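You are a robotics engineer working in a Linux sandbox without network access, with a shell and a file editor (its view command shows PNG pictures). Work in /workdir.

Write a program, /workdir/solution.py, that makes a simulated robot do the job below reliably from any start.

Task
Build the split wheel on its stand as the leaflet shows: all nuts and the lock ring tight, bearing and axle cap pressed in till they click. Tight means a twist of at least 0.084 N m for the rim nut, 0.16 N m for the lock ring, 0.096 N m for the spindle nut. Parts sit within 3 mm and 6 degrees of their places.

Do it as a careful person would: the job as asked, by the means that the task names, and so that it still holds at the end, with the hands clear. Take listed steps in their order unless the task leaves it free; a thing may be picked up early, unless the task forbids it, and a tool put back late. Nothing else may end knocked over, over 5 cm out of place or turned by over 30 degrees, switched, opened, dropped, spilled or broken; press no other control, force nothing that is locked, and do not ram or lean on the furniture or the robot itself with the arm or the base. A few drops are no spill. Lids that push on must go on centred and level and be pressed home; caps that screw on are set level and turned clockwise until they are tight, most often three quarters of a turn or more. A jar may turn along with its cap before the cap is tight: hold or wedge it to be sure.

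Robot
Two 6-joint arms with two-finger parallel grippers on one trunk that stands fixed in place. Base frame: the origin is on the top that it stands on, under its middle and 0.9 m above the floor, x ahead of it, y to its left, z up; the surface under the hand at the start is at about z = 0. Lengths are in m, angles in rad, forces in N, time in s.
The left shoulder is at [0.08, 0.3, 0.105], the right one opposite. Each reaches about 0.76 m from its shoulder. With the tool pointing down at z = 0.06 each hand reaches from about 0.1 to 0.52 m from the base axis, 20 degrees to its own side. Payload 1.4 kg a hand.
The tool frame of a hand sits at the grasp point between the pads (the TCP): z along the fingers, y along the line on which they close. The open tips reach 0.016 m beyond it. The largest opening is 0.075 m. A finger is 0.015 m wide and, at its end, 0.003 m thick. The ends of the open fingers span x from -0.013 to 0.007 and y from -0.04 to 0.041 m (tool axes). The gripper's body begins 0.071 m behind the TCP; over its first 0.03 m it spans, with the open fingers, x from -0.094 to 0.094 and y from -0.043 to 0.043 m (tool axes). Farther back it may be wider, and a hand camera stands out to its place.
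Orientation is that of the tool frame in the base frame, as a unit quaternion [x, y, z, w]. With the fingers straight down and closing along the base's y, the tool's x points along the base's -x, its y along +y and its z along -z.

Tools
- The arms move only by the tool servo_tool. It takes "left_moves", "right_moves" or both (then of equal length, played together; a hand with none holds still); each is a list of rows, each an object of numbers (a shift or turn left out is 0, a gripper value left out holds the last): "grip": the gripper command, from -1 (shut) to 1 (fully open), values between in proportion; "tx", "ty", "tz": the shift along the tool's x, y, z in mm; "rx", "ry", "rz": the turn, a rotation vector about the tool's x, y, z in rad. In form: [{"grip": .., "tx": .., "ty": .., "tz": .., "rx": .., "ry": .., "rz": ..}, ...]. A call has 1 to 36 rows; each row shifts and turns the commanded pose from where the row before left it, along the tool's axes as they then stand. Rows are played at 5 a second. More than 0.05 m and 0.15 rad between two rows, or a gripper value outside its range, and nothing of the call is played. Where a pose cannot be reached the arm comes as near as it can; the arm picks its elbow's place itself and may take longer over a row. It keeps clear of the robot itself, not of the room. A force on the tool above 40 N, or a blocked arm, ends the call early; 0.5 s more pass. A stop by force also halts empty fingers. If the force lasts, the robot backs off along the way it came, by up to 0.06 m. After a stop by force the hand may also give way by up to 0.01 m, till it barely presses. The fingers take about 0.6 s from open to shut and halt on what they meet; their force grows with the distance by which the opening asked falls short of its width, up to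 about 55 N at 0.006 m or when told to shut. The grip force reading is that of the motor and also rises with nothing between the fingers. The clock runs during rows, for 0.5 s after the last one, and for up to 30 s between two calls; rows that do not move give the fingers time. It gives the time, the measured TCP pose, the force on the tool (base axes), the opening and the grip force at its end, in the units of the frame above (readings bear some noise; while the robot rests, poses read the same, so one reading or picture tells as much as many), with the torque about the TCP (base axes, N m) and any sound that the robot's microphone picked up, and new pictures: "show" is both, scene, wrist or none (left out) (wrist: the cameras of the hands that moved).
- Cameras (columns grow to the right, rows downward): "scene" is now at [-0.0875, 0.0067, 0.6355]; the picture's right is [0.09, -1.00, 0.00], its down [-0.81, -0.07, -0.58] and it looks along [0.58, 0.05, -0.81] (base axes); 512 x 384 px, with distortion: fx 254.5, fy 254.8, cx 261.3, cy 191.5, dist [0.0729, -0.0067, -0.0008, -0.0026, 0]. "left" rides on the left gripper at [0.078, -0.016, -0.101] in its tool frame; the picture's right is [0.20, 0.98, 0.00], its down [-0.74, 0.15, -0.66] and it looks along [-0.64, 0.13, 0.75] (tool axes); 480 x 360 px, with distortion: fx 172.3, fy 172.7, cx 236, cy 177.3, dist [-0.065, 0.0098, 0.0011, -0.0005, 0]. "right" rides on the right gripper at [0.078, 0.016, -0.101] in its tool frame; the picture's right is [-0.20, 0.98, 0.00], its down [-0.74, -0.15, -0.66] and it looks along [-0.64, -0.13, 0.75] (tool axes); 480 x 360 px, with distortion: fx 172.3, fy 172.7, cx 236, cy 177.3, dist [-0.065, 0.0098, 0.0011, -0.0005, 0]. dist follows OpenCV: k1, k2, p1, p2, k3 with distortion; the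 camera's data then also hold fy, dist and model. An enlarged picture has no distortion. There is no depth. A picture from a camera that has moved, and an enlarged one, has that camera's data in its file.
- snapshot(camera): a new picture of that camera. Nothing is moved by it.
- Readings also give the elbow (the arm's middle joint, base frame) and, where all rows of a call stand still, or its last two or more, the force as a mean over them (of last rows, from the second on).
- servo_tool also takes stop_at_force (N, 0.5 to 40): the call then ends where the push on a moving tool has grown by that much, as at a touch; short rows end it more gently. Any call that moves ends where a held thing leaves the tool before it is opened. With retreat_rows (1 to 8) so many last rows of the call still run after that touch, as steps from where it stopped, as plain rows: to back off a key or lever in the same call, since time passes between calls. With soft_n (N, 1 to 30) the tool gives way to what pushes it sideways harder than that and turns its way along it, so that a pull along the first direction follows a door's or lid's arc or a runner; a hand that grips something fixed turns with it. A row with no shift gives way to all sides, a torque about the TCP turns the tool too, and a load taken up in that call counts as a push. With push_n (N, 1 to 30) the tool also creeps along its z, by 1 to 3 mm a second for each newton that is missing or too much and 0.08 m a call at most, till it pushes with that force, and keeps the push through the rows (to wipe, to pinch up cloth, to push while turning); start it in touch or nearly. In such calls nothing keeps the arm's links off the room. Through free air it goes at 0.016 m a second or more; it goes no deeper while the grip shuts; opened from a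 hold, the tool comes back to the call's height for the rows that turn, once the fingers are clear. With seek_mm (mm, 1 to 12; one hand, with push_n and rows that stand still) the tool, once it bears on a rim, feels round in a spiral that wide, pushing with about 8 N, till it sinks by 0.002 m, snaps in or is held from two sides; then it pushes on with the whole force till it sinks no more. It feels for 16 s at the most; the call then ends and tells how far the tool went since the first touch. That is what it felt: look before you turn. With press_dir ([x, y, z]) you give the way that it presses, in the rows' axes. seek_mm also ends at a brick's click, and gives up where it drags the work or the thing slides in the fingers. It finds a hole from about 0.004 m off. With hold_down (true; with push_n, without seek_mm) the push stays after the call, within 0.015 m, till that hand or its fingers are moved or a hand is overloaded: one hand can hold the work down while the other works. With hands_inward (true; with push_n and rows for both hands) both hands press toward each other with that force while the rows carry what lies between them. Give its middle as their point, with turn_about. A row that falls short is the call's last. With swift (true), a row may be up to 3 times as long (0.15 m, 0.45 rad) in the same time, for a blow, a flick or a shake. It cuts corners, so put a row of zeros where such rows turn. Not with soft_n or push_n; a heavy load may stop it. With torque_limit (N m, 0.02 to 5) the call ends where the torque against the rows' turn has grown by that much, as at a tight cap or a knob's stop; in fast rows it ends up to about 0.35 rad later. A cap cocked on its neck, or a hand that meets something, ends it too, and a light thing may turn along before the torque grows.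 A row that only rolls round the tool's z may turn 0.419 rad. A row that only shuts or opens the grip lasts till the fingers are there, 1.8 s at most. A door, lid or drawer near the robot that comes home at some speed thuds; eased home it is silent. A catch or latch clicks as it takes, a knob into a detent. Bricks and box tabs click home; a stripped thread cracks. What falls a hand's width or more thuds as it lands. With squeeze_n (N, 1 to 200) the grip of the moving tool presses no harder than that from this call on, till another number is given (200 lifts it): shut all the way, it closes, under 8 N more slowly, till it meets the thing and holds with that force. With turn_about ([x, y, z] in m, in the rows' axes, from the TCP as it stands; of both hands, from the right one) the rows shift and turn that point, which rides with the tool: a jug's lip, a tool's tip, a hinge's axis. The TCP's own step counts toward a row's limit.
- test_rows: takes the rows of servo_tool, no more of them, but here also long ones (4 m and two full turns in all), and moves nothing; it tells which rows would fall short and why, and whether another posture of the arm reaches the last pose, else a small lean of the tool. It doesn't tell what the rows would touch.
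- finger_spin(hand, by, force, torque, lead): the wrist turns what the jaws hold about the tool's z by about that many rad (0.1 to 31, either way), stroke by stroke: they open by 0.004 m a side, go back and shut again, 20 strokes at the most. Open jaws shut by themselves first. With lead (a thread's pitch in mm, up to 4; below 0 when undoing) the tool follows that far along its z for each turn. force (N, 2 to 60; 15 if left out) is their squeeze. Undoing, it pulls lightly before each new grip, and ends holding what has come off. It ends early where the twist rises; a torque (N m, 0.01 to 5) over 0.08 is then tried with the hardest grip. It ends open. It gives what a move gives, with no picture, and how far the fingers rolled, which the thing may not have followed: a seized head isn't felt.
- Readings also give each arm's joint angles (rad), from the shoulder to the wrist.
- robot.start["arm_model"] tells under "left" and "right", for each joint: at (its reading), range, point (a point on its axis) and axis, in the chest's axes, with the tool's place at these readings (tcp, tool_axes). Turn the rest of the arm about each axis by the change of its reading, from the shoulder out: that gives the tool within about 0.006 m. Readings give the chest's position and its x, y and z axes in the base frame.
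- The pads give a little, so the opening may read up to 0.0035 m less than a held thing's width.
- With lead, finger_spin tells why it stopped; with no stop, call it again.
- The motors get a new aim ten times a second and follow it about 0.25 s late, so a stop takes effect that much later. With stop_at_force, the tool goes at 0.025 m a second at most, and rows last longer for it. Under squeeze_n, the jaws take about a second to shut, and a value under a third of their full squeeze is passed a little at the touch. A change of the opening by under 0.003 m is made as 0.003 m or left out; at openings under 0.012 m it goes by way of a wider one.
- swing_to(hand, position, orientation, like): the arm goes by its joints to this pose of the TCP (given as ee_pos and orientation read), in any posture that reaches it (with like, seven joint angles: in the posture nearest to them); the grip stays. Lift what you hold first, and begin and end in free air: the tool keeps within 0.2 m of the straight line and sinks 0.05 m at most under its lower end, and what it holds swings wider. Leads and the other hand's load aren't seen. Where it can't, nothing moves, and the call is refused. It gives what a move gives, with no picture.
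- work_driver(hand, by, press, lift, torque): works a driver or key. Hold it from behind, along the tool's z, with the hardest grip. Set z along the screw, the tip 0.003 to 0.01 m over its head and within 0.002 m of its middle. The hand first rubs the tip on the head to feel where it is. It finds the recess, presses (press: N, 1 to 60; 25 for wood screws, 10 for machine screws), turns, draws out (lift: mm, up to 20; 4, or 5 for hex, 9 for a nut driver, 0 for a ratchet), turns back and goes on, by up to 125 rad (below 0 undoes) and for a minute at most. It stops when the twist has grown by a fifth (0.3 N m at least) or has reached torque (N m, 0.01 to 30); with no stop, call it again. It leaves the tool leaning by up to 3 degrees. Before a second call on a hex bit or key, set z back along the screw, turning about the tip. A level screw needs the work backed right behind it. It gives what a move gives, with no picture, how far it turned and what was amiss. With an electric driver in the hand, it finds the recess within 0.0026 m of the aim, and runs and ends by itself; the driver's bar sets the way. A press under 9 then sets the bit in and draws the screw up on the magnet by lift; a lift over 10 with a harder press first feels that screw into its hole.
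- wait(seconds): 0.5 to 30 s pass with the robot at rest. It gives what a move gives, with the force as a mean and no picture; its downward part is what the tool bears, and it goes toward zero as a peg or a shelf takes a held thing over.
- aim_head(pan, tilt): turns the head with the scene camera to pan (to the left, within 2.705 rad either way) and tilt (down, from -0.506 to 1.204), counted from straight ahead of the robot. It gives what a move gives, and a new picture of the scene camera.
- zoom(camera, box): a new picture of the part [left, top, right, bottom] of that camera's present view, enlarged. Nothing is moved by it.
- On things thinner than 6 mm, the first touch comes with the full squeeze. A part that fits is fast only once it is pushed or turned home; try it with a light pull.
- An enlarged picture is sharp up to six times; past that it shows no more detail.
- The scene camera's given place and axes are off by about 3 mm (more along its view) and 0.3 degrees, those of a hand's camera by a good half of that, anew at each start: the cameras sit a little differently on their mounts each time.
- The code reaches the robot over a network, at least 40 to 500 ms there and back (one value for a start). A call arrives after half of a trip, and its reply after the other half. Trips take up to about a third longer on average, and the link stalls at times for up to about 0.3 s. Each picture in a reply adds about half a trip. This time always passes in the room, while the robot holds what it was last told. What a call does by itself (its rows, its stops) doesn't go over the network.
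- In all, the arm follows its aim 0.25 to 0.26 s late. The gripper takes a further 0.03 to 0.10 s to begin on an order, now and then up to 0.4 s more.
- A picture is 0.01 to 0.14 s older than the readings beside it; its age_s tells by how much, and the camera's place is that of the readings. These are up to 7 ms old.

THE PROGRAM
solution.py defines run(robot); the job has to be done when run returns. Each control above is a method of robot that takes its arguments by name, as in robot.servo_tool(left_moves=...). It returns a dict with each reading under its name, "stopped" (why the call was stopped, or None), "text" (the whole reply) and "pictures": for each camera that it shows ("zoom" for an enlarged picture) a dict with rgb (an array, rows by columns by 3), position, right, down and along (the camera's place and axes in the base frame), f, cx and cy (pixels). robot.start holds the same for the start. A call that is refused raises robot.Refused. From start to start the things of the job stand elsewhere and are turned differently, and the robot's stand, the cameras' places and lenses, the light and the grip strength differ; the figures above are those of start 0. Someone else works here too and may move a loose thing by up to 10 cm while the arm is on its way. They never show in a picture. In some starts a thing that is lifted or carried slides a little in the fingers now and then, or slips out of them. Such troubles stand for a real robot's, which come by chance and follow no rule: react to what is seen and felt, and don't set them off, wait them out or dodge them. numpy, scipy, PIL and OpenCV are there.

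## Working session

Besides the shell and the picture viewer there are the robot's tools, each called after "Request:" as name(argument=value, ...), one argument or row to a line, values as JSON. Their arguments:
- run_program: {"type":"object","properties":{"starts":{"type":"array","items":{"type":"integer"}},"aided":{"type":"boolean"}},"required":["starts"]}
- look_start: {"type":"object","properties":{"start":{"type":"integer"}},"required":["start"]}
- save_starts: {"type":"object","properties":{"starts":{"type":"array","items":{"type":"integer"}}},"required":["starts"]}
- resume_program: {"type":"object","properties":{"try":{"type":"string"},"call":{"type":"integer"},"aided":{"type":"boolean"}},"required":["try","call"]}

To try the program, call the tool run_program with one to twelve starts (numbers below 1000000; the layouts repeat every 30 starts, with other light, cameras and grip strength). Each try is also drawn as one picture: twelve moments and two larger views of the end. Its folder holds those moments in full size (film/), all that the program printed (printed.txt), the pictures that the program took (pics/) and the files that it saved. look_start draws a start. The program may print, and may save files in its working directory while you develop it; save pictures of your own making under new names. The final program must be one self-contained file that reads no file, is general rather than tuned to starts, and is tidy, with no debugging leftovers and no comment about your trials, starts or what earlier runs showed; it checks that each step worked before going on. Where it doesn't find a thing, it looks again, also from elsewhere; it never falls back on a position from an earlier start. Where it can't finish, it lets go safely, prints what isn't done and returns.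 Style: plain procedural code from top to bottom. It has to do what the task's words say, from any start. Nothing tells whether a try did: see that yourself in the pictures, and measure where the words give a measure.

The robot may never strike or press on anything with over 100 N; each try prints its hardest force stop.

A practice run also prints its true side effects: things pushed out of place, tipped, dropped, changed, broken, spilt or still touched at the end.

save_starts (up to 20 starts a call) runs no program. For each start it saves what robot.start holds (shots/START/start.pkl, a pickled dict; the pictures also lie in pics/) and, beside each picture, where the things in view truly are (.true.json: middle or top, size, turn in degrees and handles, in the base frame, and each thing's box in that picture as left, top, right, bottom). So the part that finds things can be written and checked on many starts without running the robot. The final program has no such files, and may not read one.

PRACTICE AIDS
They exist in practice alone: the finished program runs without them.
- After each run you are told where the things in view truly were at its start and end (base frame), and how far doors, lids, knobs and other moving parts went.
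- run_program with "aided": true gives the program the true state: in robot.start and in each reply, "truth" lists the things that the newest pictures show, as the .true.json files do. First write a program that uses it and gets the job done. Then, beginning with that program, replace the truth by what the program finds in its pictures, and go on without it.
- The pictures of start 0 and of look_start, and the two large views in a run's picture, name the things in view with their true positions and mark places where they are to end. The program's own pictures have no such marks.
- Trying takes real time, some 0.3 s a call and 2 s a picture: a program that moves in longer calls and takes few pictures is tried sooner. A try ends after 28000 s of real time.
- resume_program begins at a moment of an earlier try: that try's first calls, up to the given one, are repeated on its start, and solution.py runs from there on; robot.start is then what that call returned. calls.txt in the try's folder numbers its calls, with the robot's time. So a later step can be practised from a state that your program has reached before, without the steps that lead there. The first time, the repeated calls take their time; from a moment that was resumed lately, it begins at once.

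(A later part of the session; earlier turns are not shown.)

```bash
cd /workdir; cat src/c_arm.py src/d_look.py src/e_move.py
```

```text
# ---------------------------------------------------------------- the arm and its calibration

JOINTS = [0, 1, 3, 4, 5, 6]
ELBOW_BEND = 30 * DEG  # the least that keeps the arm short of its full stretch
STIFFNESS = np.array([80, 80, 80, 20, 10, 10])  # of each joint, in N m/rad


def ask(world, control, **arguments):
    """Calls a control of the robot, and counts the clicks that it hears."""
    try:
        reply = getattr(world.robot, control)(**arguments)
    except world.robot.Refused as refusal:
        raise Setback(f"the robot refused: {refusal}") from refusal
    heard = reply["text"].partition("heard")[2]
    world.clicks += "snap" in heard or "click" in heard
    return reply


def turned_about(point, turns, shifts=0.0):
    """The motions of turning about a point by rows of rotation vectors, and then shifting."""
    T = np.tile(np.eye(4), (len(turns), 1, 1))
    T[:, :3, :3] = Rotation.from_rotvec(np.array(turns)).as_matrix()
    T[:, :3, 3] = point - T[:, :3, :3] @ point + shifts
    return T


def links(arm, q, errors=None):
    """For rows of joint angles: the motion of each link from the model's posture, and the tool's pose.

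    The errors hold a small step for each joint and the tool, and how far three joints sag under their lever.
    """
    q = np.atleast_2d(q)
    T, chain = np.eye(4), []
    if errors is not None:
        errors = np.broadcast_to(errors, (len(q), 45))
        ideal, q = links(arm, q)[0], q.copy()
        wrist = carried(ideal[4], arm.points[5:])[:, 0]
        for k in (1, 2, 3):
            lever = wrist - carried(ideal[k], arm.points[k:k + 1])[:, 0]
            q[:, k] += errors[:, 41 + k] * (length(lever[:, :2]) - 0.25 * (k < 3)) / 0.25
    for k, point in enumerate([*arm.points, arm.home[:3, 3]]):
        if errors is not None:
            T = T @ turned_about(point, errors[:, 6 * k + 3:6 * k + 6], errors[:, 6 * k:6 * k + 3])
        if k < 6:
            T = T @ turned_about(point, (q[:, k, None] - arm.rest[k]) * arm.axes[k])
            chain.append(T)
    return chain, T @ arm.home


def joint_effects(arm, chain, tool):
    """How each joint nudges the tool, for rows of postures."""
    axes = np.stack([T[:, :3, :3] @ axis for T, axis in zip(chain, arm.axes)], 1)
    points = np.stack([carried(T, point[None])[:, 0] for T, point in zip(chain, arm.points)], 1)
    return np.concatenate([np.cross(axes, tool[:, None, :3, 3] - points), axes], 2)


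def joint_steps(arm, chain, tool, steps):
    """The turns of the joints that nudge the tool by the steps, for rows of postures."""
    J = joint_effects(arm, chain, tool)
    return np.linalg.solve(J @ np.swapaxes(J, 1, 2) + 1e-5 * np.eye(6), J @ steps[..., None])[..., 0]


def joints_for(arm, targets):
    """Joint readings that truly bring the tool to each target, and how far they stay from their limits."""
    targets = np.reshape(targets, (-1, 4, 4))
    wrist = carried(targets, carried(inverse(arm.home), arm.points[5:]))[:, 0] - arm.points[0]
    bearing = np.arctan2(wrist[:, 1], wrist[:, 0])
    q = np.tile([0, 0.6, 1.2, 1.2, np.pi / 2, 0], (len(targets), 1))
    q[:, 0] = bearing * np.sign(arm.axes[0, 2])
    q[:, 5] = wrapped(np.arctan2(-targets[:, 0, 1], targets[:, 1, 1]) - bearing) * np.sign(arm.axes[5, 2])
    for _ in range(9):
        chain, tool = links(arm, q, arm.errors)
        miss = difference(targets, tool)
        if np.abs(miss).max() < 2e-5:
            break
        step = joint_steps(arm, chain, tool, miss)
        q += step / np.maximum(1, np.abs(step).max(1, keepdims=True) / 0.4)
    room = np.minimum(q - arm.limits[:, 0], arm.limits[:, 1] - q).min(1)
    return q, np.where(np.abs(miss).max(1) < 0.5 * MM, room, -1.0)


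def note_readings(arm, reply):
    arm.reading = pose(reply[arm.name + "_ee_pos"], Rotation.from_quat(reply[arm.name + "_orientation"]).as_rotvec())
    arm.q = np.array(reply[arm.name + "_joint angles"])[JOINTS]
    arm.width = reply[arm.name + "_grip_width"]
    arm.force, arm.twist = np.array(reply[arm.name + "_wrist_force"]), reply[arm.name + "_torque"][2]


def make_arm(start, name):
    """An arm's model and state.

    aim: the commanded pose; lead: by how much the joints' commands must lead them; errors and doubt: the
    calibration and its covariance; play: what the last look showed beyond it; grip: the held part's pose
    in the tool frame; anchor: the same when the part last moved in the fingers; girth: how much more
    room than expected the robot wants round its upper arm.
    """
    model, chest = start["arm_model"][name], pose(start["chest position"])
    chest[:3, :3] = np.array(start["chest axes"]).T
    home = pose(model["tcp"], Rotation.from_matrix(np.array(model["tool_axes"]).T).as_rotvec())
    arm = Thing(name=name, home=chest @ home, rest=np.array(model["at"])[JOINTS],
                limits=np.array(model["range"])[JOINTS], lens=start["pictures"][name],
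                axes=unit(np.array(model["axis"])[JOINTS] @ chest[:3, :3].T),
                points=carried(chest, np.array(model["point"])[JOINTS]),
                parked=False, calibrated=False, mount_known=False, gain=1.0, girth=0.0,
                errors=np.zeros(45), play=np.zeros(6), lead=np.zeros(6), held=None, grip=None, anchor=None)
    arm.limits[2, 0] = ELBOW_BEND
    note_readings(arm, start)
    arm.aim, arm.mount = arm.reading, inverse(arm.reading) @ camera_pose(arm.lens)
    arm.doubt = np.zeros((45, 45))
    for k in range(7):
        block = spread(7, 5, 0.7, 0.7) if k == 0 else spread(1, 1, 0.25, 0.25)
        if k < 6:
            block[3:, 3:] += np.outer(arm.axes[k], arm.axes[k]) * (1.8 * DEG) ** 2
        arm.doubt[6 * k:6 * k + 6, 6 * k:6 * k + 6] = block
    arm.doubt[42:, 42:] = np.eye(3) * (0.6 * DEG) ** 2
    arm.first_doubt = arm.doubt
    return arm


def modelled_tool(arm):
    return links(arm, arm.q, arm.errors)[1][0] @ inverse(links(arm, arm.q)[1][0]) @ arm.reading


def tool_pose(arm):
    """Where the tool truly is."""
    return nudged(modelled_tool(arm), arm.play)


def held_pose(arm):
    return tool_pose(arm) @ arm.grip


def error_effects(arm, q):
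    tools = links(arm, np.tile(q, (46, 1)), arm.errors + 1e-5 * np.eye(46, 45))[1]
    return difference(tools[:45], tools[45]).T / 1e-5


def tool_doubt(arm, q, slack=0.0):
    """The covariance of the modelled tool pose in a posture, with a share of the first doubt added."""
    effects = error_effects(arm, q)
    return effects @ (arm.doubt + slack * arm.first_doubt) @ effects.T + spread(0.6, 0.5, 0.15, 0.15)


def learn_tool(arm, seen, slack):
    """Takes in a fit of the tool that began from modelled_tool and tool_doubt with that slack."""
    arm.doubt = arm.doubt + slack * arm.first_doubt
    gain = arm.doubt @ error_effects(arm, arm.q).T @ np.linalg.inv(seen.doubt)
    arm.errors = arm.errors + gain @ difference(seen.pose, seen.expected)
    arm.doubt = arm.doubt - gain @ (seen.doubt - seen.left) @ gain.T
    arm.play = difference(seen.pose, modelled_tool(arm))


# ---------------------------------------------------------------- looking with a hand's camera

def standing(world, ignore=()):
    """The parts whose places are known and that no hand holds."""
    return [part for part in world.parts if part.state not in ("lost", "held") and all(part is not p for p in ignore)]


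def take_picture(world, arm, points, least):
    camera = modelled_tool(arm) @ arm.mount
    reply = ask(world, "zoom", camera=arm.name, box=zoom_box(arm.lens, camera, points, least))
    return view_of(reply["pictures"]["zoom"], camera)


def match_view(world, arm, view, part, doubt, slack):
    """Fits the tool, the parts around and, within its doubt, one wanted part to a view. Changes nothing."""
    tool = viewer_at(modelled_tool(arm), tool_doubt(arm, arm.q, slack), arm)
    view.pose = tool.pose @ tool.mount
    fits = [fit_of(p.kind, p.pose, p.doubt) for p in standing(world, [part])
            if length(project(view, p.pose[None, :3, 3])[0] - view.centre) < 2.5 * view.f]
    fits += [fit_of(part.kind, part.pose, doubt, free=True)] if part else []
    lay_on(view, tool, fits, [])
    count = sum(fit.count for fit in fits)
    return Thing(tool=tool, fits=fits, slack=slack, count=count,
                 match=sum(fit.match * fit.count for fit in fits) / max(count, 1),
                 sure=any(fit.count > 30 and fit.match > 0.75 and not fit.free for fit in fits))


def grip_doubt(arm, slide, aside, tilt):
    """The covariance of the held part's pose: it slides down and swivels about the pinch more than aside."""
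    tool, kind = tool_pose(arm), arm.held.kind
    closing, lever = tool[:3, 1], held_pose(arm)[:3, 3] - carried(tool, PINCH[None])[0]
    level = unit(np.cross(closing, UP))
    shifts = [UP * slide * MM, closing * 0.3 * MM, level * (aside * MM + 0.02 * max(radius_of(kind) - 14 * MM, 0))]
    turns = [closing * tilt * DEG, level * tilt * DEG / 3, UP * tilt * DEG * (period_of(kind) > 0)]
    ways = np.array([np.r_[shift, 0, 0, 0] for shift in shifts] + [np.r_[np.cross(turn, lever), turn] for turn in turns])
    return ways.T @ ways


def follow_grip(world, arm, view):
    """Finds how the held part now lies in the fingers, and returns that fit.

    One camera hardly tells its distance, so a larger move is believed only where it matches clearly better.
    """
    tool, best = viewer_at(tool_pose(arm), spread(), arm), None
    tool.load = []
    for freedom in ((0.7, 0, 1.2), (3, 0, 5), (3, 3, 10)):
        fit = fit_of(arm.held.kind, held_pose(arm), grip_doubt(arm, *freedom), free=True)
        fit.expected, fit.moved = (fit.pose, True) if best else (tool.pose @ arm.anchor, False)
        lay_on(view, tool, [fit], standing(world))
        if best is None or fit.match > best.match + 0.12:
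            best = fit
        if best.match > 0.75:
            break
    if best.count > 15 and best.match > 0.4:
        arm.grip = inverse(tool.pose) @ best.pose
        arm.anchor = arm.grip if best.moved else arm.anchor
    return best


def sight_to_load(arm):
    return unit((held_pose(arm) - tool_pose(arm) @ arm.mount)[:3, 3])


def correct_height(arm, height):
    """Takes in how high a small held part is by touch, and shifts it along the camera's line of sight to there."""
    rise, sight = height - held_pose(arm)[2, 3], sight_to_load(arm)
    if radius_of(arm.held.kind) < 30 * MM and abs(rise) < 4 * MM:
        arm.grip = arm.anchor = inverse(tool_pose(arm)) @ pose(sight * rise / sight[2]) @ held_pose(arm)


def look(world, arm, part=None, doubt=None, about=None, least=100):
    """Looks at a part, at the held part and about further points, and takes in what matched.

    Returns the view, which tells whether the hand found its bearings in it and whether the part was seen.
    """
    margin = 12 * MM + 2 * np.sqrt(np.trace(tool_doubt(arm, arm.q)[:2, :2]))
    points = [] if about is None else [about]
    if part:
        points.append(box_about(part.pose, radius_of(part.kind) + margin, height_of(part.kind)))
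    if arm.held:
        points.append(box_about(held_pose(arm), radius_of(arm.held.kind) + 4 * MM, height_of(arm.held.kind)))
    view = take_picture(world, arm, np.vstack(points), least)
    found = match_view(world, arm, view, part, doubt, 0.0002)
    if found.count > 150 and found.match < 0.5 and not found.sure:
        wider = match_view(world, arm, view, part, doubt, 0.15)
        found = wider if wider.match > max(found.match + 0.15, 0.55) else found
    view.placed = found.sure or (found.count > 30 and found.match > 0.45)
    if view.placed:
        learn_tool(arm, found.tool, found.slack)
    view.seen = bool(part) and found.fits[-1].count > 15 and found.fits[-1].match > 0.52
    if view.seen:
        part.pose = pose(tool_pose(arm)[:3, 3] - found.tool.pose[:3, 3]) @ found.fits[-1].pose
    if arm.held:
        follow_grip(world, arm, view)
    view.viewer, view.gain = viewer_at(tool_pose(arm), spread(), arm), arm.gain
    view.pose = view.viewer.pose @ arm.mount
    return view


def fingertip_pixel(view, tip, root):
    """The end of the dark finger that points from root to about tip, in pixels."""
    light = view.rgb.max(2)
    pixels = np.stack(np.indices(light.shape)[::-1], -1)
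    near = length(pixels - tip) < 1.5 * length(tip - root)
    dark = near & (light <= np.percentile(light[near], [3, 60]).mean())
    labels = cv2.connectedComponents(dark.astype(np.uint8))[1]
    finger = pixels[labels == np.argmax(np.bincount(labels[dark]))]
    ahead = finger @ unit(tip - root)
    return finger[ahead > ahead.max() - 3].mean(0)


def calibrate_mount(world, arm):
    """Finds where the hand's camera truly sits, from its view of the two fingertips. Returns whether it could."""
    tips, roots = (np.array([(7 * MM, side * (arm.width / 2 + out), z) for side in (1, -1)])
                   for out, z in ((1.3 * MM, TIP), (2.5 * MM, 2 * MM)))
    view = take_picture(world, arm, carried(modelled_tool(arm), np.vstack([tips * 1.3, roots * [1, 1.3, -5]])), 100)
    view.pose = arm.mount
    pixels = np.array([fingertip_pixel(view, *pair) for pair in zip(project(view, tips), project(view, roots))])
    rays = np.c_[(pixels - view.centre) / view.f, [1, 1]] @ arm.mount[:3, :3].T
    depths = np.linalg.lstsq(rays.T * [1, -1], tips[0] - tips[1], rcond=None)[0]
    eyes = tips - depths[:, None] * rays
    if length(eyes[0] - eyes[1]) > 1.2 * MM or length(eyes.mean(0) - arm.mount[:3, 3]) > 8 * MM:
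        return False
    arm.mount = pose(eyes.mean(0) - arm.mount[:3, 3]) @ arm.mount
    return True


# ---------------------------------------------------------------- keeping clear of things

def arm_balls(arm, chain, tool):
    """Centres and radii of balls that hold the camera, the wrist and the forearm."""
    stalk = np.linspace(arm.mount[:3, 3], np.array([-20, 0, -115]) * MM, 7)
    wrist = np.array([(-44, 0, z) for z in (-100, -130, -160, -185)]) * MM
    centres = [carried(tool, np.vstack([stalk, wrist])), carried(chain[3], arm.points[4:5]),
               carried(chain[2], np.linspace(arm.points[2], arm.points[3], 5))]
    return np.concatenate(centres, 1), np.array([17] + [9] * 6 + [33] * 4 + [46] * 6) * MM


def box_distance(box, points):
    beyond = np.abs(carried(inverse(box.pose), points)) - box.size / 2
    return length(np.maximum(beyond, 0)) + np.minimum(beyond.max(-1), 0)


def upper_arm_distance(arm, chain, points):
    """How far rows of points lie from the upper arm in rows of postures."""
    shoulder, elbow = (carried(chain[1], arm.points[k:k + 1]) for k in (1, 2))
    bone = elbow - shoulder
    share = np.clip(((points - shoulder) * bone).sum(-1) / length(bone) ** 2, 0, 1)
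    return length(points - shoulder - share[..., None] * bone) - (58 - 21 * share) * MM - arm.girth


def part_distance(parts, points, radii=0.0):
    """For each row of points, the distance of the nearest to any of the parts, up to 30 mm."""
    radii = np.broadcast_to(radii, points.shape[:2])
    gaps = np.full(points.shape[:2], 30 * MM)
    for kind, T in solids_of(parts):
        reach = radius_of(kind) + height_of(kind) * np.sin(lean(T)) + 30 * MM + radii
        near = (np.abs(points[..., 0] - T[0, 3]) < reach) & (np.abs(points[..., 1] - T[1, 3]) < reach)
        gaps[near] = np.minimum(gaps[near], distance_to(kind, carried(inverse(T), points[near])) - radii[near])
    return gaps.min(1)


def floor_under(world, points):
    """The height of the table, the board or what is fixed or fitted on it, at each point or below it."""
    board = world.board
    over_board = (np.abs(carried(inverse(board.pose), points)[..., :2]) < board.size[:2] / 2).all(-1)
    floor = over_board * board.size[2]
    for kind, T in solids_of([part for part in world.parts if part.state in ("fixed", "placed")]):
        solid = section_of(kind) <= 0
        ends = (np.array([np.argmax(solid, 0), len(solid) - 1 - np.argmax(solid[::-1], 0)]) - 80) / 4000 + T[2, 3]
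        cells = np.minimum(length(points[..., :2] - T[:2, 3]) * 4000, solid.shape[1] - 1).astype(int)
        bottom, top = (ends * solid.any(0))[:, cells]
        floor = np.maximum(floor, top * (points[..., 2] > bottom - 4 * MM))
    return floor


def load_of(arm):
    return carried(arm.grip, surface_points(arm.held.kind)) if arm.held else np.zeros((0, 3))


def clearance(world, arm, q, width, ignore=(), loaded=False):
    """How far the arm, if loaded with what it holds, stays from everything, for rows of joint angles."""
    chain, tool = links(arm, q, arm.errors)
    hand = np.vstack([hand_points(width)] + [load_of(arm)] * loaded)
    balls, radii = arm_balls(arm, chain, tool)
    points, radii = np.concatenate([carried(tool, hand), balls], 1), np.r_[np.zeros(len(hand)), radii]
    table, trunk = points[..., 2], length(points[..., :2]) - 80 * MM
    fixed = np.minimum.reduce([table, trunk] + [box_distance(box, points) for box in world.boxes]) - radii
    own = (upper_arm_distance(arm, chain, points) - radii)[:, :-5]
    return np.minimum.reduce([fixed.min(1), own.min(1), part_distance(standing(world, ignore), points, radii)])


# ---------------------------------------------------------------- moving

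def rows_through(start, aims, swift):
    """The poses that lead through the aims in steps that one row may make."""
    poses = [start]
    for aim in aims:
        before, step = poses[-1], difference(aim, poses[-1])
        count = int(max(length(step[:3]) / 0.048, length(step[3:]) / 0.145) / (3 if swift else 1)) + 1
        poses += [nudged(before, step * k / count) for k in range(1, count + 1)]
    return poses[1:]


def play(world, arm, aims, opening=None, **options):
    """Commands the poses, a row each. Returns why that ended early, or None."""
    aims, arm.parked = rows_through(arm.aim, aims, options.get("swift")), False
    for first in range(0, len(aims), 36):
        batch, rows = aims[first:first + 36], []
        for before, after in zip([arm.aim] + batch, batch):
            step = difference(inverse(before) @ after, np.eye(4)) / [MM, MM, MM, 1, 1, 1]
            rows.append(dict(zip(("tx", "ty", "tz", "rx", "ry", "rz"), step.tolist())))
        if opening is not None:
            rows[0]["grip"] = float(np.clip(2 * opening / OPENING - 1, -1, 1))
        reply = ask(world, "servo_tool", **{arm.name + "_moves": rows}, **options)
        note_readings(arm, reply)
        stop = reply["stopped"] or ("the pose was out of reach" if "out of reach" in reply["text"] else None)
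        arm.aim, arm.lead = (arm.reading, np.zeros(6)) if stop else (batch[-1], arm.lead)
        arm.girth += 8 * MM * ("meet the robot" in reply["text"])
        if arm.held and ("left the tool" in str(stop) or arm.width < 5 * MM):
            arm.held.pose, arm.held.state = held_pose(arm), "lost"
            arm.held = None
            raise Setback("it slipped out of the fingers")
        if stop:
            return stop
    return None


def follow(world, arm, aims, opening=None):
    """As play, for a way on which nothing should stop the arm."""
    stop = play(world, arm, aims, opening)
    if stop:
        raise Setback(stop)


def within_reach(arm, T, margin=0.05):
    """Joint angles for the pose, leaned outward about the fingertips as far as the wrist needs; or None."""
    across, tips = unit(np.cross(T[:3, 3] - arm.points[0], UP)), carried(T, TIP * UP[None])[0]
    leans = np.r_[0:4:0.4, 4:50:4] * DEG
    q, room = joints_for(arm, turned_about(tips, leans[:, None] * across) @ T)
    return q[np.argmax(room > margin)] if (room > margin).any() else None


def joints_to(arm, target):
    """The joint angles that bring the tool to a true pose near the present one."""
    q = within_reach(arm, nudged(target, -arm.play), 0.015)
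    if q is None:
        raise Setback("the pose is out of reach")
    return q


def aims_for(arm, q):
    return list(links(arm, np.clip(q + arm.lead, arm.limits[:, 0] + 0.005, arm.limits[:, 1] - 0.005))[1])


def eased(start, end, pace):
    """Poses along a straight line, at most pace apart and ever closer toward the end."""
    step = difference(end, start)
    whole = max(length(step[:3]), length(step[3:]) * pace / 0.1, 0.1 * MM)
    left = np.r_[0, np.cumsum(np.minimum(0.7 * MM * 2.0 ** np.arange(200), pace))]
    return [nudged(start, step * (1 - rest / whole)) for rest in left[left < whole][::-1]]


def move(world, arm, target, pace=8 * MM, opening=None, run_up=False):
    """Takes the tool along a straight line to a true pose, at so much a row.

    A run-up first backs every joint off the same way, so that friction and play end the same each time.
    """
    q, aims = joints_to(arm, target), [arm.aim]
    if run_up:
        back = joint_steps(arm, *links(arm, q), np.r_[9 * MM * UP, 0, 0, 0][None])[0]
        back[[0, 4, 5]] = 0.9 * DEG
        aims += eased(arm.aim, aims_for(arm, q + back)[0], pace)
    follow(world, arm, aims[1:] + eased(aims[-1], aims_for(arm, q)[0], pace), opening)


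def trim(arm):
    """Notes how far the command must lead the joints; for use in free air.

    An empty hand keeps close to its command, so there a large gap means that a stop has changed the command.
    """
    gap = difference(arm.aim, arm.reading)
    if not arm.held and (length(gap[:3]) > 9 * MM or length(gap[3:]) > 2.5 * DEG):
        arm.aim, gap = arm.reading, np.zeros(6)
    arm.lead = joint_steps(arm, *links(arm, arm.q), gap[None])[0]


def withdraw(world, arm):
    """Lifts the hand straight up till it and its load are clear of everything."""
    targets = [raised(tool_pose(arm), height) for height in np.arange(16, 130, 8) * MM]
    reached = [(T, q) for T in targets if (q := within_reach(arm, T, 0.03)) is not None]
    if reached:
        gaps = clearance(world, arm, np.array([q for _, q in reached]), arm.width, loaded=True)
        move(world, arm, reached[np.argmax(np.minimum(gaps, 12 * MM))][0])


def lengths_along(arm, q):
    """The distance covered up to each row of joint angles, with 0.1 rad of turning counted as 33 mm."""
    tools = links(arm, q)[1]
    steps = difference(tools[1:], tools[:-1])
    return np.r_[0, np.cumsum(np.maximum(length(steps[:, :3]), 0.33 * length(steps[:, 3:])))]


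def resampled(q, lengths, at):
    return np.stack([np.interp(at, lengths, column) for column in q.T], 1)


def paced(distance, pace):
    """How far to have gone after each row: speeding up to the pace, and slowing down toward the end."""
    steps = np.zeros(1)
    while steps.sum() <= distance:
        rows = np.arange(len(steps) + 1)
        steps = np.minimum(np.minimum(9 + 11 * rows, 3 + 8 * rows[::-1]) * MM, pace)
    return np.cumsum(steps) * distance / steps.sum()


def way_up(arm, T, height):
    """Joint angles half way up from a pose to a height, and at that height ever nearer to the shoulder."""
    rise, inward = max(height - T[2, 3], 0) * UP, unit((arm.points[0] - T[:3, 3]) * [1, 1, 0])
    return [within_reach(arm, pose(share * rise + pull * inward) @ T)
            for share, pull in ((0.5, 0), (1, 0), (1, 0.05), (1, 0.1))]


def find_route(world, arm, target, width):
    """The shortest of some arches to the target that keeps well clear, else the clearest; or None.

    A route is given as joint angles for each row. Longer ones pass over any loose part, wherever it
    may have been put meanwhile.
    """
    here, end = tool_pose(arm), within_reach(arm, target, 0.03)
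    if end is None:
        return None
    routes = []
    for height in np.arange(0.085 if length((target - here)[:2, 3]) > 0.03 else 0.035, 0.28, 0.025):
        up, down = way_up(arm, here, height), way_up(arm, target, height)
        for k in range(1, 4):
            stops = [arm.q, up[0], up[k], down[k], down[0], end]
            if all(q is not None for q in stops):
                q = np.vstack([np.linspace(a, b, 12) for a, b in zip(stops, stops[1:])])
                routes.append((q, lengths_along(arm, q)))
    first, last = clearance(world, arm, np.array([arm.q, end]), width, loaded=True)
    best, least = None, -np.inf
    for q, lengths in sorted(routes, key=lambda route: route[1][-1]):
        q = resampled(q, lengths, np.r_[0, paced(lengths[-1], (40 if arm.held else 46) * MM)])
        lengths = lengths_along(arm, q)
        at = np.linspace(0, lengths[-1], int(lengths[-1] / (12 * MM)) + 2)
        needed = np.minimum.reduce([first + 0.25 * at - 2 * MM, last + 0.25 * at[::-1] - 2 * MM,
                                    np.full(len(at), (16 if arm.calibrated else 28) * MM)])
        gaps = clearance(world, arm, resampled(q, lengths, at), width, loaded=True)
        spare = (gaps - needed).min()
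        if spare > 0:
            return q[1:]
        if spare > least + MM and gaps.min() > min(first, last, 6 * MM) - 2 * MM:
            best, least = q[1:], spare
    return best


def travel(world, arm, target, opening=None):
    """Takes the tool through free air to a true pose."""
    route = find_route(world, arm, target, max(arm.width, opening or 0))
    if route is None:
        raise Setback("there is no free way for the arm")
    arm.play, arm.lead = np.zeros(6), arm.lead * bool(arm.held)
    follow(world, arm, aims_for(arm, route), opening)


def pointing_down(position, yaw, pitch):
    """A tool pose. With a pitch the fingers point away from the camera's side."""
    return pose(position, yaw * UP) @ pose(turn=(0, np.pi - pitch, 0))


def park(world, arm):
    """Takes the hand out to its own side, away from the kit and out of the scene camera's view of it."""
    if not arm.parked:
        side = np.sign(arm.points[0, 1])
        travel(world, arm, pointing_down((0.17, 0.47 * side, 0.17), side, 0.15), OPENING)
        arm.parked = True
```

```bash
cd /workdir; cat src/f_survey.py
```

```text
# ---------------------------------------------------------------- finding things

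def overview(tiles, eye):
    """The tiles joined into one view, as if the scene camera looked straight down, at about 0.6 mm a pixel."""
    camera = pose(eye, (np.pi, 0, 0)) @ about_z(np.pi / 2)
    f, size = eye[2] / (0.6 * MM), (1900, 900)
    centre = np.array([0.57 - eye[1], 0.62 - eye[0]]) / (0.6 * MM)
    total, weight = np.zeros((3,) + size[::-1], np.float32), np.full(size[::-1], 1e-9, np.float32)
    for tile in tiles:
        feather = np.float32(np.outer(*(np.hanning(n) for n in tile["rgb"].shape[:2]))) ** 2
        warp = (np.array([[f, 0, centre[0]], [0, f, centre[1]], [0, 0, 1]])
                @ (inverse(camera) @ camera_pose(tile))[:3, :3]
                @ inverse(np.array([[tile["f"], 0, tile["cx"]], [0, tile["f"], tile["cy"]], [0, 0, 1]])))
        share = cv2.warpPerspective(feather, warp, size)
        for plane, colour in zip(total, cv2.split(tile["rgb"])):
            plane += share * cv2.warpPerspective(colour, warp, size, None, cv2.INTER_CUBIC, cv2.BORDER_REPLICATE)
        weight += share
    total = cv2.merge([cv2.convertScaleAbs(plane / weight) for plane in total])
    return view_of(dict(rgb=total, f=f, cx=centre[0], cy=centre[1]), camera)


def scene_view(world, pan):
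    """Parks both hands and surveys all that they can reach."""
    for arm in world.arms:
        park(world, arm)
    lens = ask(world, "aim_head", pan=pan, tilt=1.0)["pictures"]["scene"]
    square = grid_of([-0.105, 0.105], [-0.105, 0.105])
    boxes = [zoom_box(lens, camera_pose(lens), middle + square, 86)
             for middle in grid_of([0.2, 0.4], np.linspace(-0.4, 0.4, 5))]
    view = overview([ask(world, "zoom", camera="scene", box=box)["pictures"]["zoom"] for box in boxes], lens["position"])
    view.pose = world.scene_error @ view.pose
    view.viewer, view.gain = viewer_at(view.pose, spread()), world.scene_gain
    return view


def line_points(a, b):
    return np.linspace(a, b, 42)[1:-1], np.tile(unit(b - a), (40, 1))


def blueness_of(view):
    """The view with only the blue of the board left in it, which shadows don't change."""
    blueness = view.rgb[..., 2] / (view.rgb[..., 0] + np.float32(5))
    blueness = 900 * (np.clip(blueness / np.median(blueness[blueness > 0.5]), 1, 1.25) - 1)
    blue = view_of(dict(rgb=np.uint8(blueness), f=view.f, cx=view.centre[0], cy=view.centre[1]), view.pose)
    blue.rgb, blue.tones = view.rgb, blue.tones[..., None]
    return blue


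def find_board(world, view):
    """Finds the kit's board by its four sides, and corrects the view so that the board lies level on the table.

    Returns whether it was found.
    """
    corners = np.array([(1, 1, 1), (-1, 1, 1), (-1, -1, 1), (1, -1, 1)]) * BOARD_SIZE / 2
    board = fit_of("board", None, spread(6, 8, 0.3, 1))
    board.points, board.tangents = map(np.vstack, zip(*map(line_points, corners, np.roll(corners, 1, 0))))
    middles, best = grid_of(np.arange(0.18, 0.45, 0.004), np.arange(-0.18, 0.18, 0.004)), -1.0
    top, maps = BOARD_SIZE[2] * UP, blurred_edges(view, 3.5)
    shifts = np.float32(project(view, middles + top) - project(view, top[None]))
    for yaw in np.arange(-20, 20.1, 0.8) * DEG:
        board.pose = pose(top / 2, yaw * UP)
        pixels, normals = (np.float32(a[::2]).reshape(4, -1, 2) for a in edge_pixels(view, *edges_in_place([board])))
        scores = np.sqrt(edge_support(maps, pixels + shifts[:, None, None], normals)).sum(1)
        if scores.max() > best:
            best, board.expected = scores.max(), pose(middles[np.argmax(scores)]) @ board.pose
    board.pose = board.expected
    refine(blueness_of(view), view.viewer, [board], (24, 18, 12, 8, 5, 3))
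    refine(view, view.viewer, [board], (2, 2))
    if board.match < 0.4:
        return False
    world.board = Thing(pose=pose(np.r_[board.pose[:2, 3], top[2] / 2], heading(board.pose) * UP), size=BOARD_SIZE)
    correction = world.board.pose @ inverse(board.pose)
    view.pose = view.viewer.pose = correction @ view.pose
    world.scene_error = correction @ world.scene_error
    return True


def find_leaflet(world, view):
    """Boxes that the arms keep out of: the leaflet, which leans back behind the board, and the room beyond it."""
    foot = world.board.pose @ pose((BOARD_SIZE[0] / 2 + 5 * MM, 0, -BOARD_SIZE[2] / 2), (0, LEAFLET_LEAN, 0))
    sides = [line_points(np.array([0, y, 0.01]), np.array([0, y, 0.09])) for y in (-LEAFLET_SIZE[1] / 2, LEAFLET_SIZE[1] / 2)]
    points, tangents = map(np.array, zip(*sides))
    places = grid_of([0.0], np.arange(-0.3, 0.3, 0.002))
    edges = edge_pixels(view, carried(foot, points + places[:, None, None]), tangents @ foot[:3, :3].T)
    scores = edge_support(blurred_edges(view, 3), *edges).min(1)
    middle, width = (places[np.argmax(scores)], LEAFLET_SIZE[1] + 0.02) if scores.max() > 0.15 else (0.0, 1.0)
    return [Thing(pose=foot @ pose(middle + LEAFLET_SIZE[2] / 2 * UP), size=np.array([0.01, width, LEAFLET_SIZE[2]])),
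            Thing(pose=foot @ pose((0.1, 0, 0.15)), size=np.array([0.1, 1.0, 0.4]))]


def colour_gain(world, view, otherwise):
    """The factors that give the board its known colour in this view, if enough of it shows."""
    spots = (grid_of(*[np.linspace(-0.46, 0.46, n) for n in (15, 50)]) + UP / 2) * BOARD_SIZE
    spots = carried(world.board.pose, spots)
    spots = spots[in_view(view, spots)]
    spots = spots[~hidden(spots, view.viewer, solids_of(standing(world)))]
    samples = np.float32(view.rgb[pixel_index(project(view, spots), view.rgb.shape[:2])])
    samples = samples[samples[:, 2] > samples[:, 0] * 1.1]
    return np.float32(BOARD_COLOUR / (np.median(samples, 0) + 1)) if len(samples) > 25 else otherwise


def likeness(view, kind):
    """For each pixel, from 0 to 1, how like the part's colour it is. Out of the glare, that is deeper."""
    own, strips = np.float32(SHAPES[kind]["colour"]) + 6, []
    own_tint = own / own.sum() - 1 / 3
    for tones in np.array_split(view.tones, 8):
        rgb = (tones ** 2 - 10) * view.gain + 6
        light = rgb @ np.ones(3, np.float32)
        tint = rgb / light[..., None] - 1 / 3
        depth = np.clip(tint @ own_tint / (own_tint @ own_tint), 1, 2.2)
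        apart = (tint - depth[..., None] * own_tint) ** 2 @ np.ones(3, np.float32)
        strips.append(np.exp(-apart / (0.04 + 0.45 * length(own_tint)) ** 2) * (light < 2.2 * own.sum()))
    return np.vstack(strips)


def without_known(world, view, colour):
    """The likeness with the small parts that are known blotted out, so that none is taken for another."""
    for part in standing(world):
        corners = box_about(part.pose, radius_of(part.kind) + 1.5 * MM, height_of(part.kind))
        if part.state == "loose" and radius_of(part.kind) < 15 * MM and in_view(view, corners).any():
            cv2.fillConvexPoly(colour, cv2.convexHull(np.int32(project(view, corners))), 0)
    return colour


def floor_for(world, kind, points):
    """What the part would lie on at the points: a small one may also have fallen on the wheel."""
    return floor_under(world, points) if radius_of(kind) < 30 * MM else np.full(len(points), BOARD_SIZE[2])


def off_board(world, points):
    """How far the points lie beside the board."""
    return length(np.maximum(np.abs(carried(inverse(world.board.pose), points)[:, :2]) - BOARD_SIZE[:2] / 2, 0))


def likely_spots(world, view, kind, colour):
    """Where the part's middle may be, going by its colour and by the circles of its upper side; the best first."""
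    radius, body = radius_of(kind), body_points(kind, 16)
    step = np.clip(radius / 3, 2 * MM, 6 * MM)
    feet = grid_of(np.arange(0.08, 0.55, step), np.arange(-0.58, 0.58, step))
    on_top, beneath = (floor_for(world, kind, feet + z * UP)[:, None] for z in (1, 0))
    feet = np.vstack([feet + on_top * UP, (feet + beneath * UP)[(beneath < on_top)[:, 0]]])
    feet = feet[in_view(view, feet + body.mean(0)) & (off_board(world, feet) < 0.1)]
    scores = np.mean([colour[pixel_index(project(view, feet + point), colour.shape)] for point in body], 0)
    feet, scores, spots, least = feet[scores > 0.1], scores[scores > 0.1], [], 0.0
    if len(feet):
        points, tangents = outline(kind, 10 * UP, radius / 3)
        maps = blurred_edges(view, max(np.median(step * view.f / length(feet - view.pose[:3, 3])) / 2, 1.2))
        scores = np.sqrt(scores) * np.concatenate([edge_support(maps, *edge_pixels(view, some[:, None] + points, tangents))
                                                   for some in np.array_split(feet, len(feet) // 2000 + 1)])
        scores *= np.where(off_board(world, feet) > 0, 0.6, 1.0)
    while len(spots) < (4 if radius > 30 * MM else 20) and (scores > least).any():
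        foot, score = feet[np.argmax(scores)], scores.max()
        scores[length(feet - foot) < radius] = 0
        behind_leaflet = box_distance(world.leaflet, np.linspace(foot, view.pose[:3, 3], 200)).min() < 0
        covered = behind_leaflet or hidden(foot + body, view.viewer, solids_of(standing(world))).all()
        if not covered and not all(is_taken(world, kind, pose(foot + rise * UP)) for rise in rises_for(kind)):
            spots.append(foot + height_of(kind) / 2 * UP)
            least = max(least, 0.3 * score)
    return spots


def is_taken(world, kind, T):
    """Whether a part in this pose would run into the parts that are known."""
    gaps = part_distance(standing(world), carried(T, body_points(kind, 60))[:, None])
    twin = any(part.kind == kind and length((part.pose - T)[:3, 3]) < radius_of(kind) for part in standing(world))
    return twin or gaps.min() < -1.5 * MM or (gaps < 0).mean() > 0.3


def resting(world, view, kind, spot, turn, rise=0.0):
    """The pose in which the part, so turned and so far over the floor, has its middle in line with the spot."""
    eye, T = view.pose[:3, 3], pose(spot) @ turn @ pose(-height_of(kind) / 2 * UP)
    feet = carried(T, body_points(kind, 16)) * [1, 1, 0] + (spot[2] - height_of(kind) / 2) * UP
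    floor = np.median(floor_for(world, kind, feet))
    lift = floor + rise - carried(T, surface_points(kind))[:, 2].min()
    return pose((eye - spot) * lift / (eye[2] - spot[2])) @ T


def tumbles(kind):
    """The turns in which a small part may lie after a fall."""
    if radius_of(kind) > 30 * MM or height_of(kind) < 6 * MM:
        return []
    sided = SHAPES[kind].get("sided", False)
    on_side = pose(turn=(0, np.pi / 2, 0)) @ about_z(30 * DEG)
    return [about_z(k * 30 * DEG) @ on_side for k in range(12 if sided else 6)] + [pose(turn=(0, np.pi, 0))] * sided


def try_pose(world, view, colour, kind, T, doubt):
    """Fits the part to the view from a guess, and gives the fit a score of up to 1."""
    fit, margin = fit_of(kind, T, doubt, free=True), 3 * np.sqrt(doubt[0, 0]) + 2 * MM
    near = box_about(T @ pose(-margin * UP), 1.1 * radius_of(kind) + margin, height_of(kind) + 2 * margin)
    lay_on(cropped(view, near), view.viewer, [fit], standing(world))
    body = carried(fit.pose, body_points(kind, 60))
    shown = body[in_view(view, body)]
    fit.score = 0.0
    if fit.count >= 20 and fit.shown > 0.3 and len(shown) and not is_taken(world, kind, fit.pose):
        fit.score = fit.match * min(0.3 + 1.6 * colour[pixel_index(project(view, shown), colour.shape)].mean(), 1)
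    return fit


def shoulder_for(kind):
    """How high the part's peg holds it."""
    return height_of(SHAPES[kind]["peg"]) - 3 * MM


def rises_for(kind):
    """How far over the floor the part may lie: on its peg's shoulder, on the floor itself, or on the peg's pin."""
    return [shoulder_for(kind), 0, shoulder_for(kind) + 3 * MM] if "peg" in SHAPES[kind] else [0]


def settle(world, view, colour, kind, T):
    """The pose of a part that was seen about T: on a peg if a pin shows in its hole. A new peg is noted."""
    peg_kind, middle = SHAPES[kind]["peg"], middle_of(kind, T)
    if floor_under(world, middle[None])[0] != BOARD_SIZE[2] or lean(T) > 2 * DEG:
        return T
    pin = pixel_index(project(view, middle + height_of(kind) / 2 * UP), colour.shape)
    rise = shoulder_for(kind) * (likeness(view, peg_kind)[pin] > 0.4)
    T = try_pose(world, view, colour, kind, resting(world, view, kind, middle, np.eye(4), rise), spread(1)).pose
    if rise:
        world.parts.append(Thing(kind=peg_kind, pose=raised(T, -rise), state="fixed", doubt=spread(0.5, 0.1)))
    return T


def find_part(world, view, part, nests=()):
    """Searches the view for a lost part: in the poses given as nests, standing anywhere, fallen over or leaning.

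    Returns whether it was found.
    """
    kind, turn, pegged = part.kind, period_of(part.kind) / DEG / 4, "peg" in SHAPES[part.kind]
    colour, size = without_known(world, view, likeness(view, kind)), max(radius_of(kind), height_of(kind)) / MM
    spots, upright = likely_spots(world, view, kind, colour), spread(np.clip(size / 8, 1.2, 3), 0.02, 0, turn)
    rises = rises_for(kind)[:2]
    guesses = [(T, spread(1, 1.5, 0, turn), 0) for T in nests]
    guesses += [(resting(world, view, kind, spot, np.eye(4), rise), upright, 0) for spot in spots for rise in rises]
    guesses += [(T, spread(1.5, 3, 6, turn), 0.08) for T in nests]
    guesses += [(resting(world, view, kind, spot, tumble), spread(size / 4, 0.3, 0, 10), 0.1)
                for spot in spots[:4] for tumble in tumbles(kind)]
    guesses += [(resting(world, view, kind, spot, tumble, rise + 2 * MM), spread(size / 5, 2, 12, 10), 0.15)
                for spot in spots[:2] for tumble in [np.eye(4)] + tumbles(kind) for rise in rises]
    best, score = None, 0.55
    for T, doubt, handicap in guesses:
        if score < 0.8 - handicap:
            fit = try_pose(world, view, colour, kind, T, doubt)
            fit.score -= handicap + 0.1 * (off_board(world, fit.pose[None, :3, 3])[0] > 0)
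            fit.score -= 0.08 * sum(length((missed - fit.pose)[:3, 3]) < 5 * MM for missed in part.misses)
            best, score = (fit, fit.score) if fit.score > score else (best, score)
    if best and lean(best.pose) > 30 * DEG:
        fit = try_pose(world, view, colour, kind, best.pose, spread(size / 8, 2.5, 12, 5))
        best = fit if fit.score > best.score + 0.2 else best
    if best:
        part.pose = settle(world, view, colour, kind, best.pose) if pegged else best.pose
        part.state, part.doubt = ("fixed", spread()) if part is world.hub else ("loose", spread(0.4, 0.1, 0, 1))
    return best is not None


def survey(world):
    """Maps the board, the leaflet and the kit, looking again while something is missing."""
    for pan in (0, 0.25, -0.25):
        view = scene_view(world, pan)
        if find_board(world, view):
            view.gain = world.scene_gain = colour_gain(world, view, world.scene_gain)
            world.leaflet, beyond = find_leaflet(world, view)
            world.boxes = [world.board, world.leaflet, beyond]
            missing = [part for part in world.parts if part.state == "lost"]
            if all([find_part(world, view, part) for part in missing]):
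                return
    if world.hub.state == "lost":
        raise Setback("the kit's board with the hub is not in sight")
```

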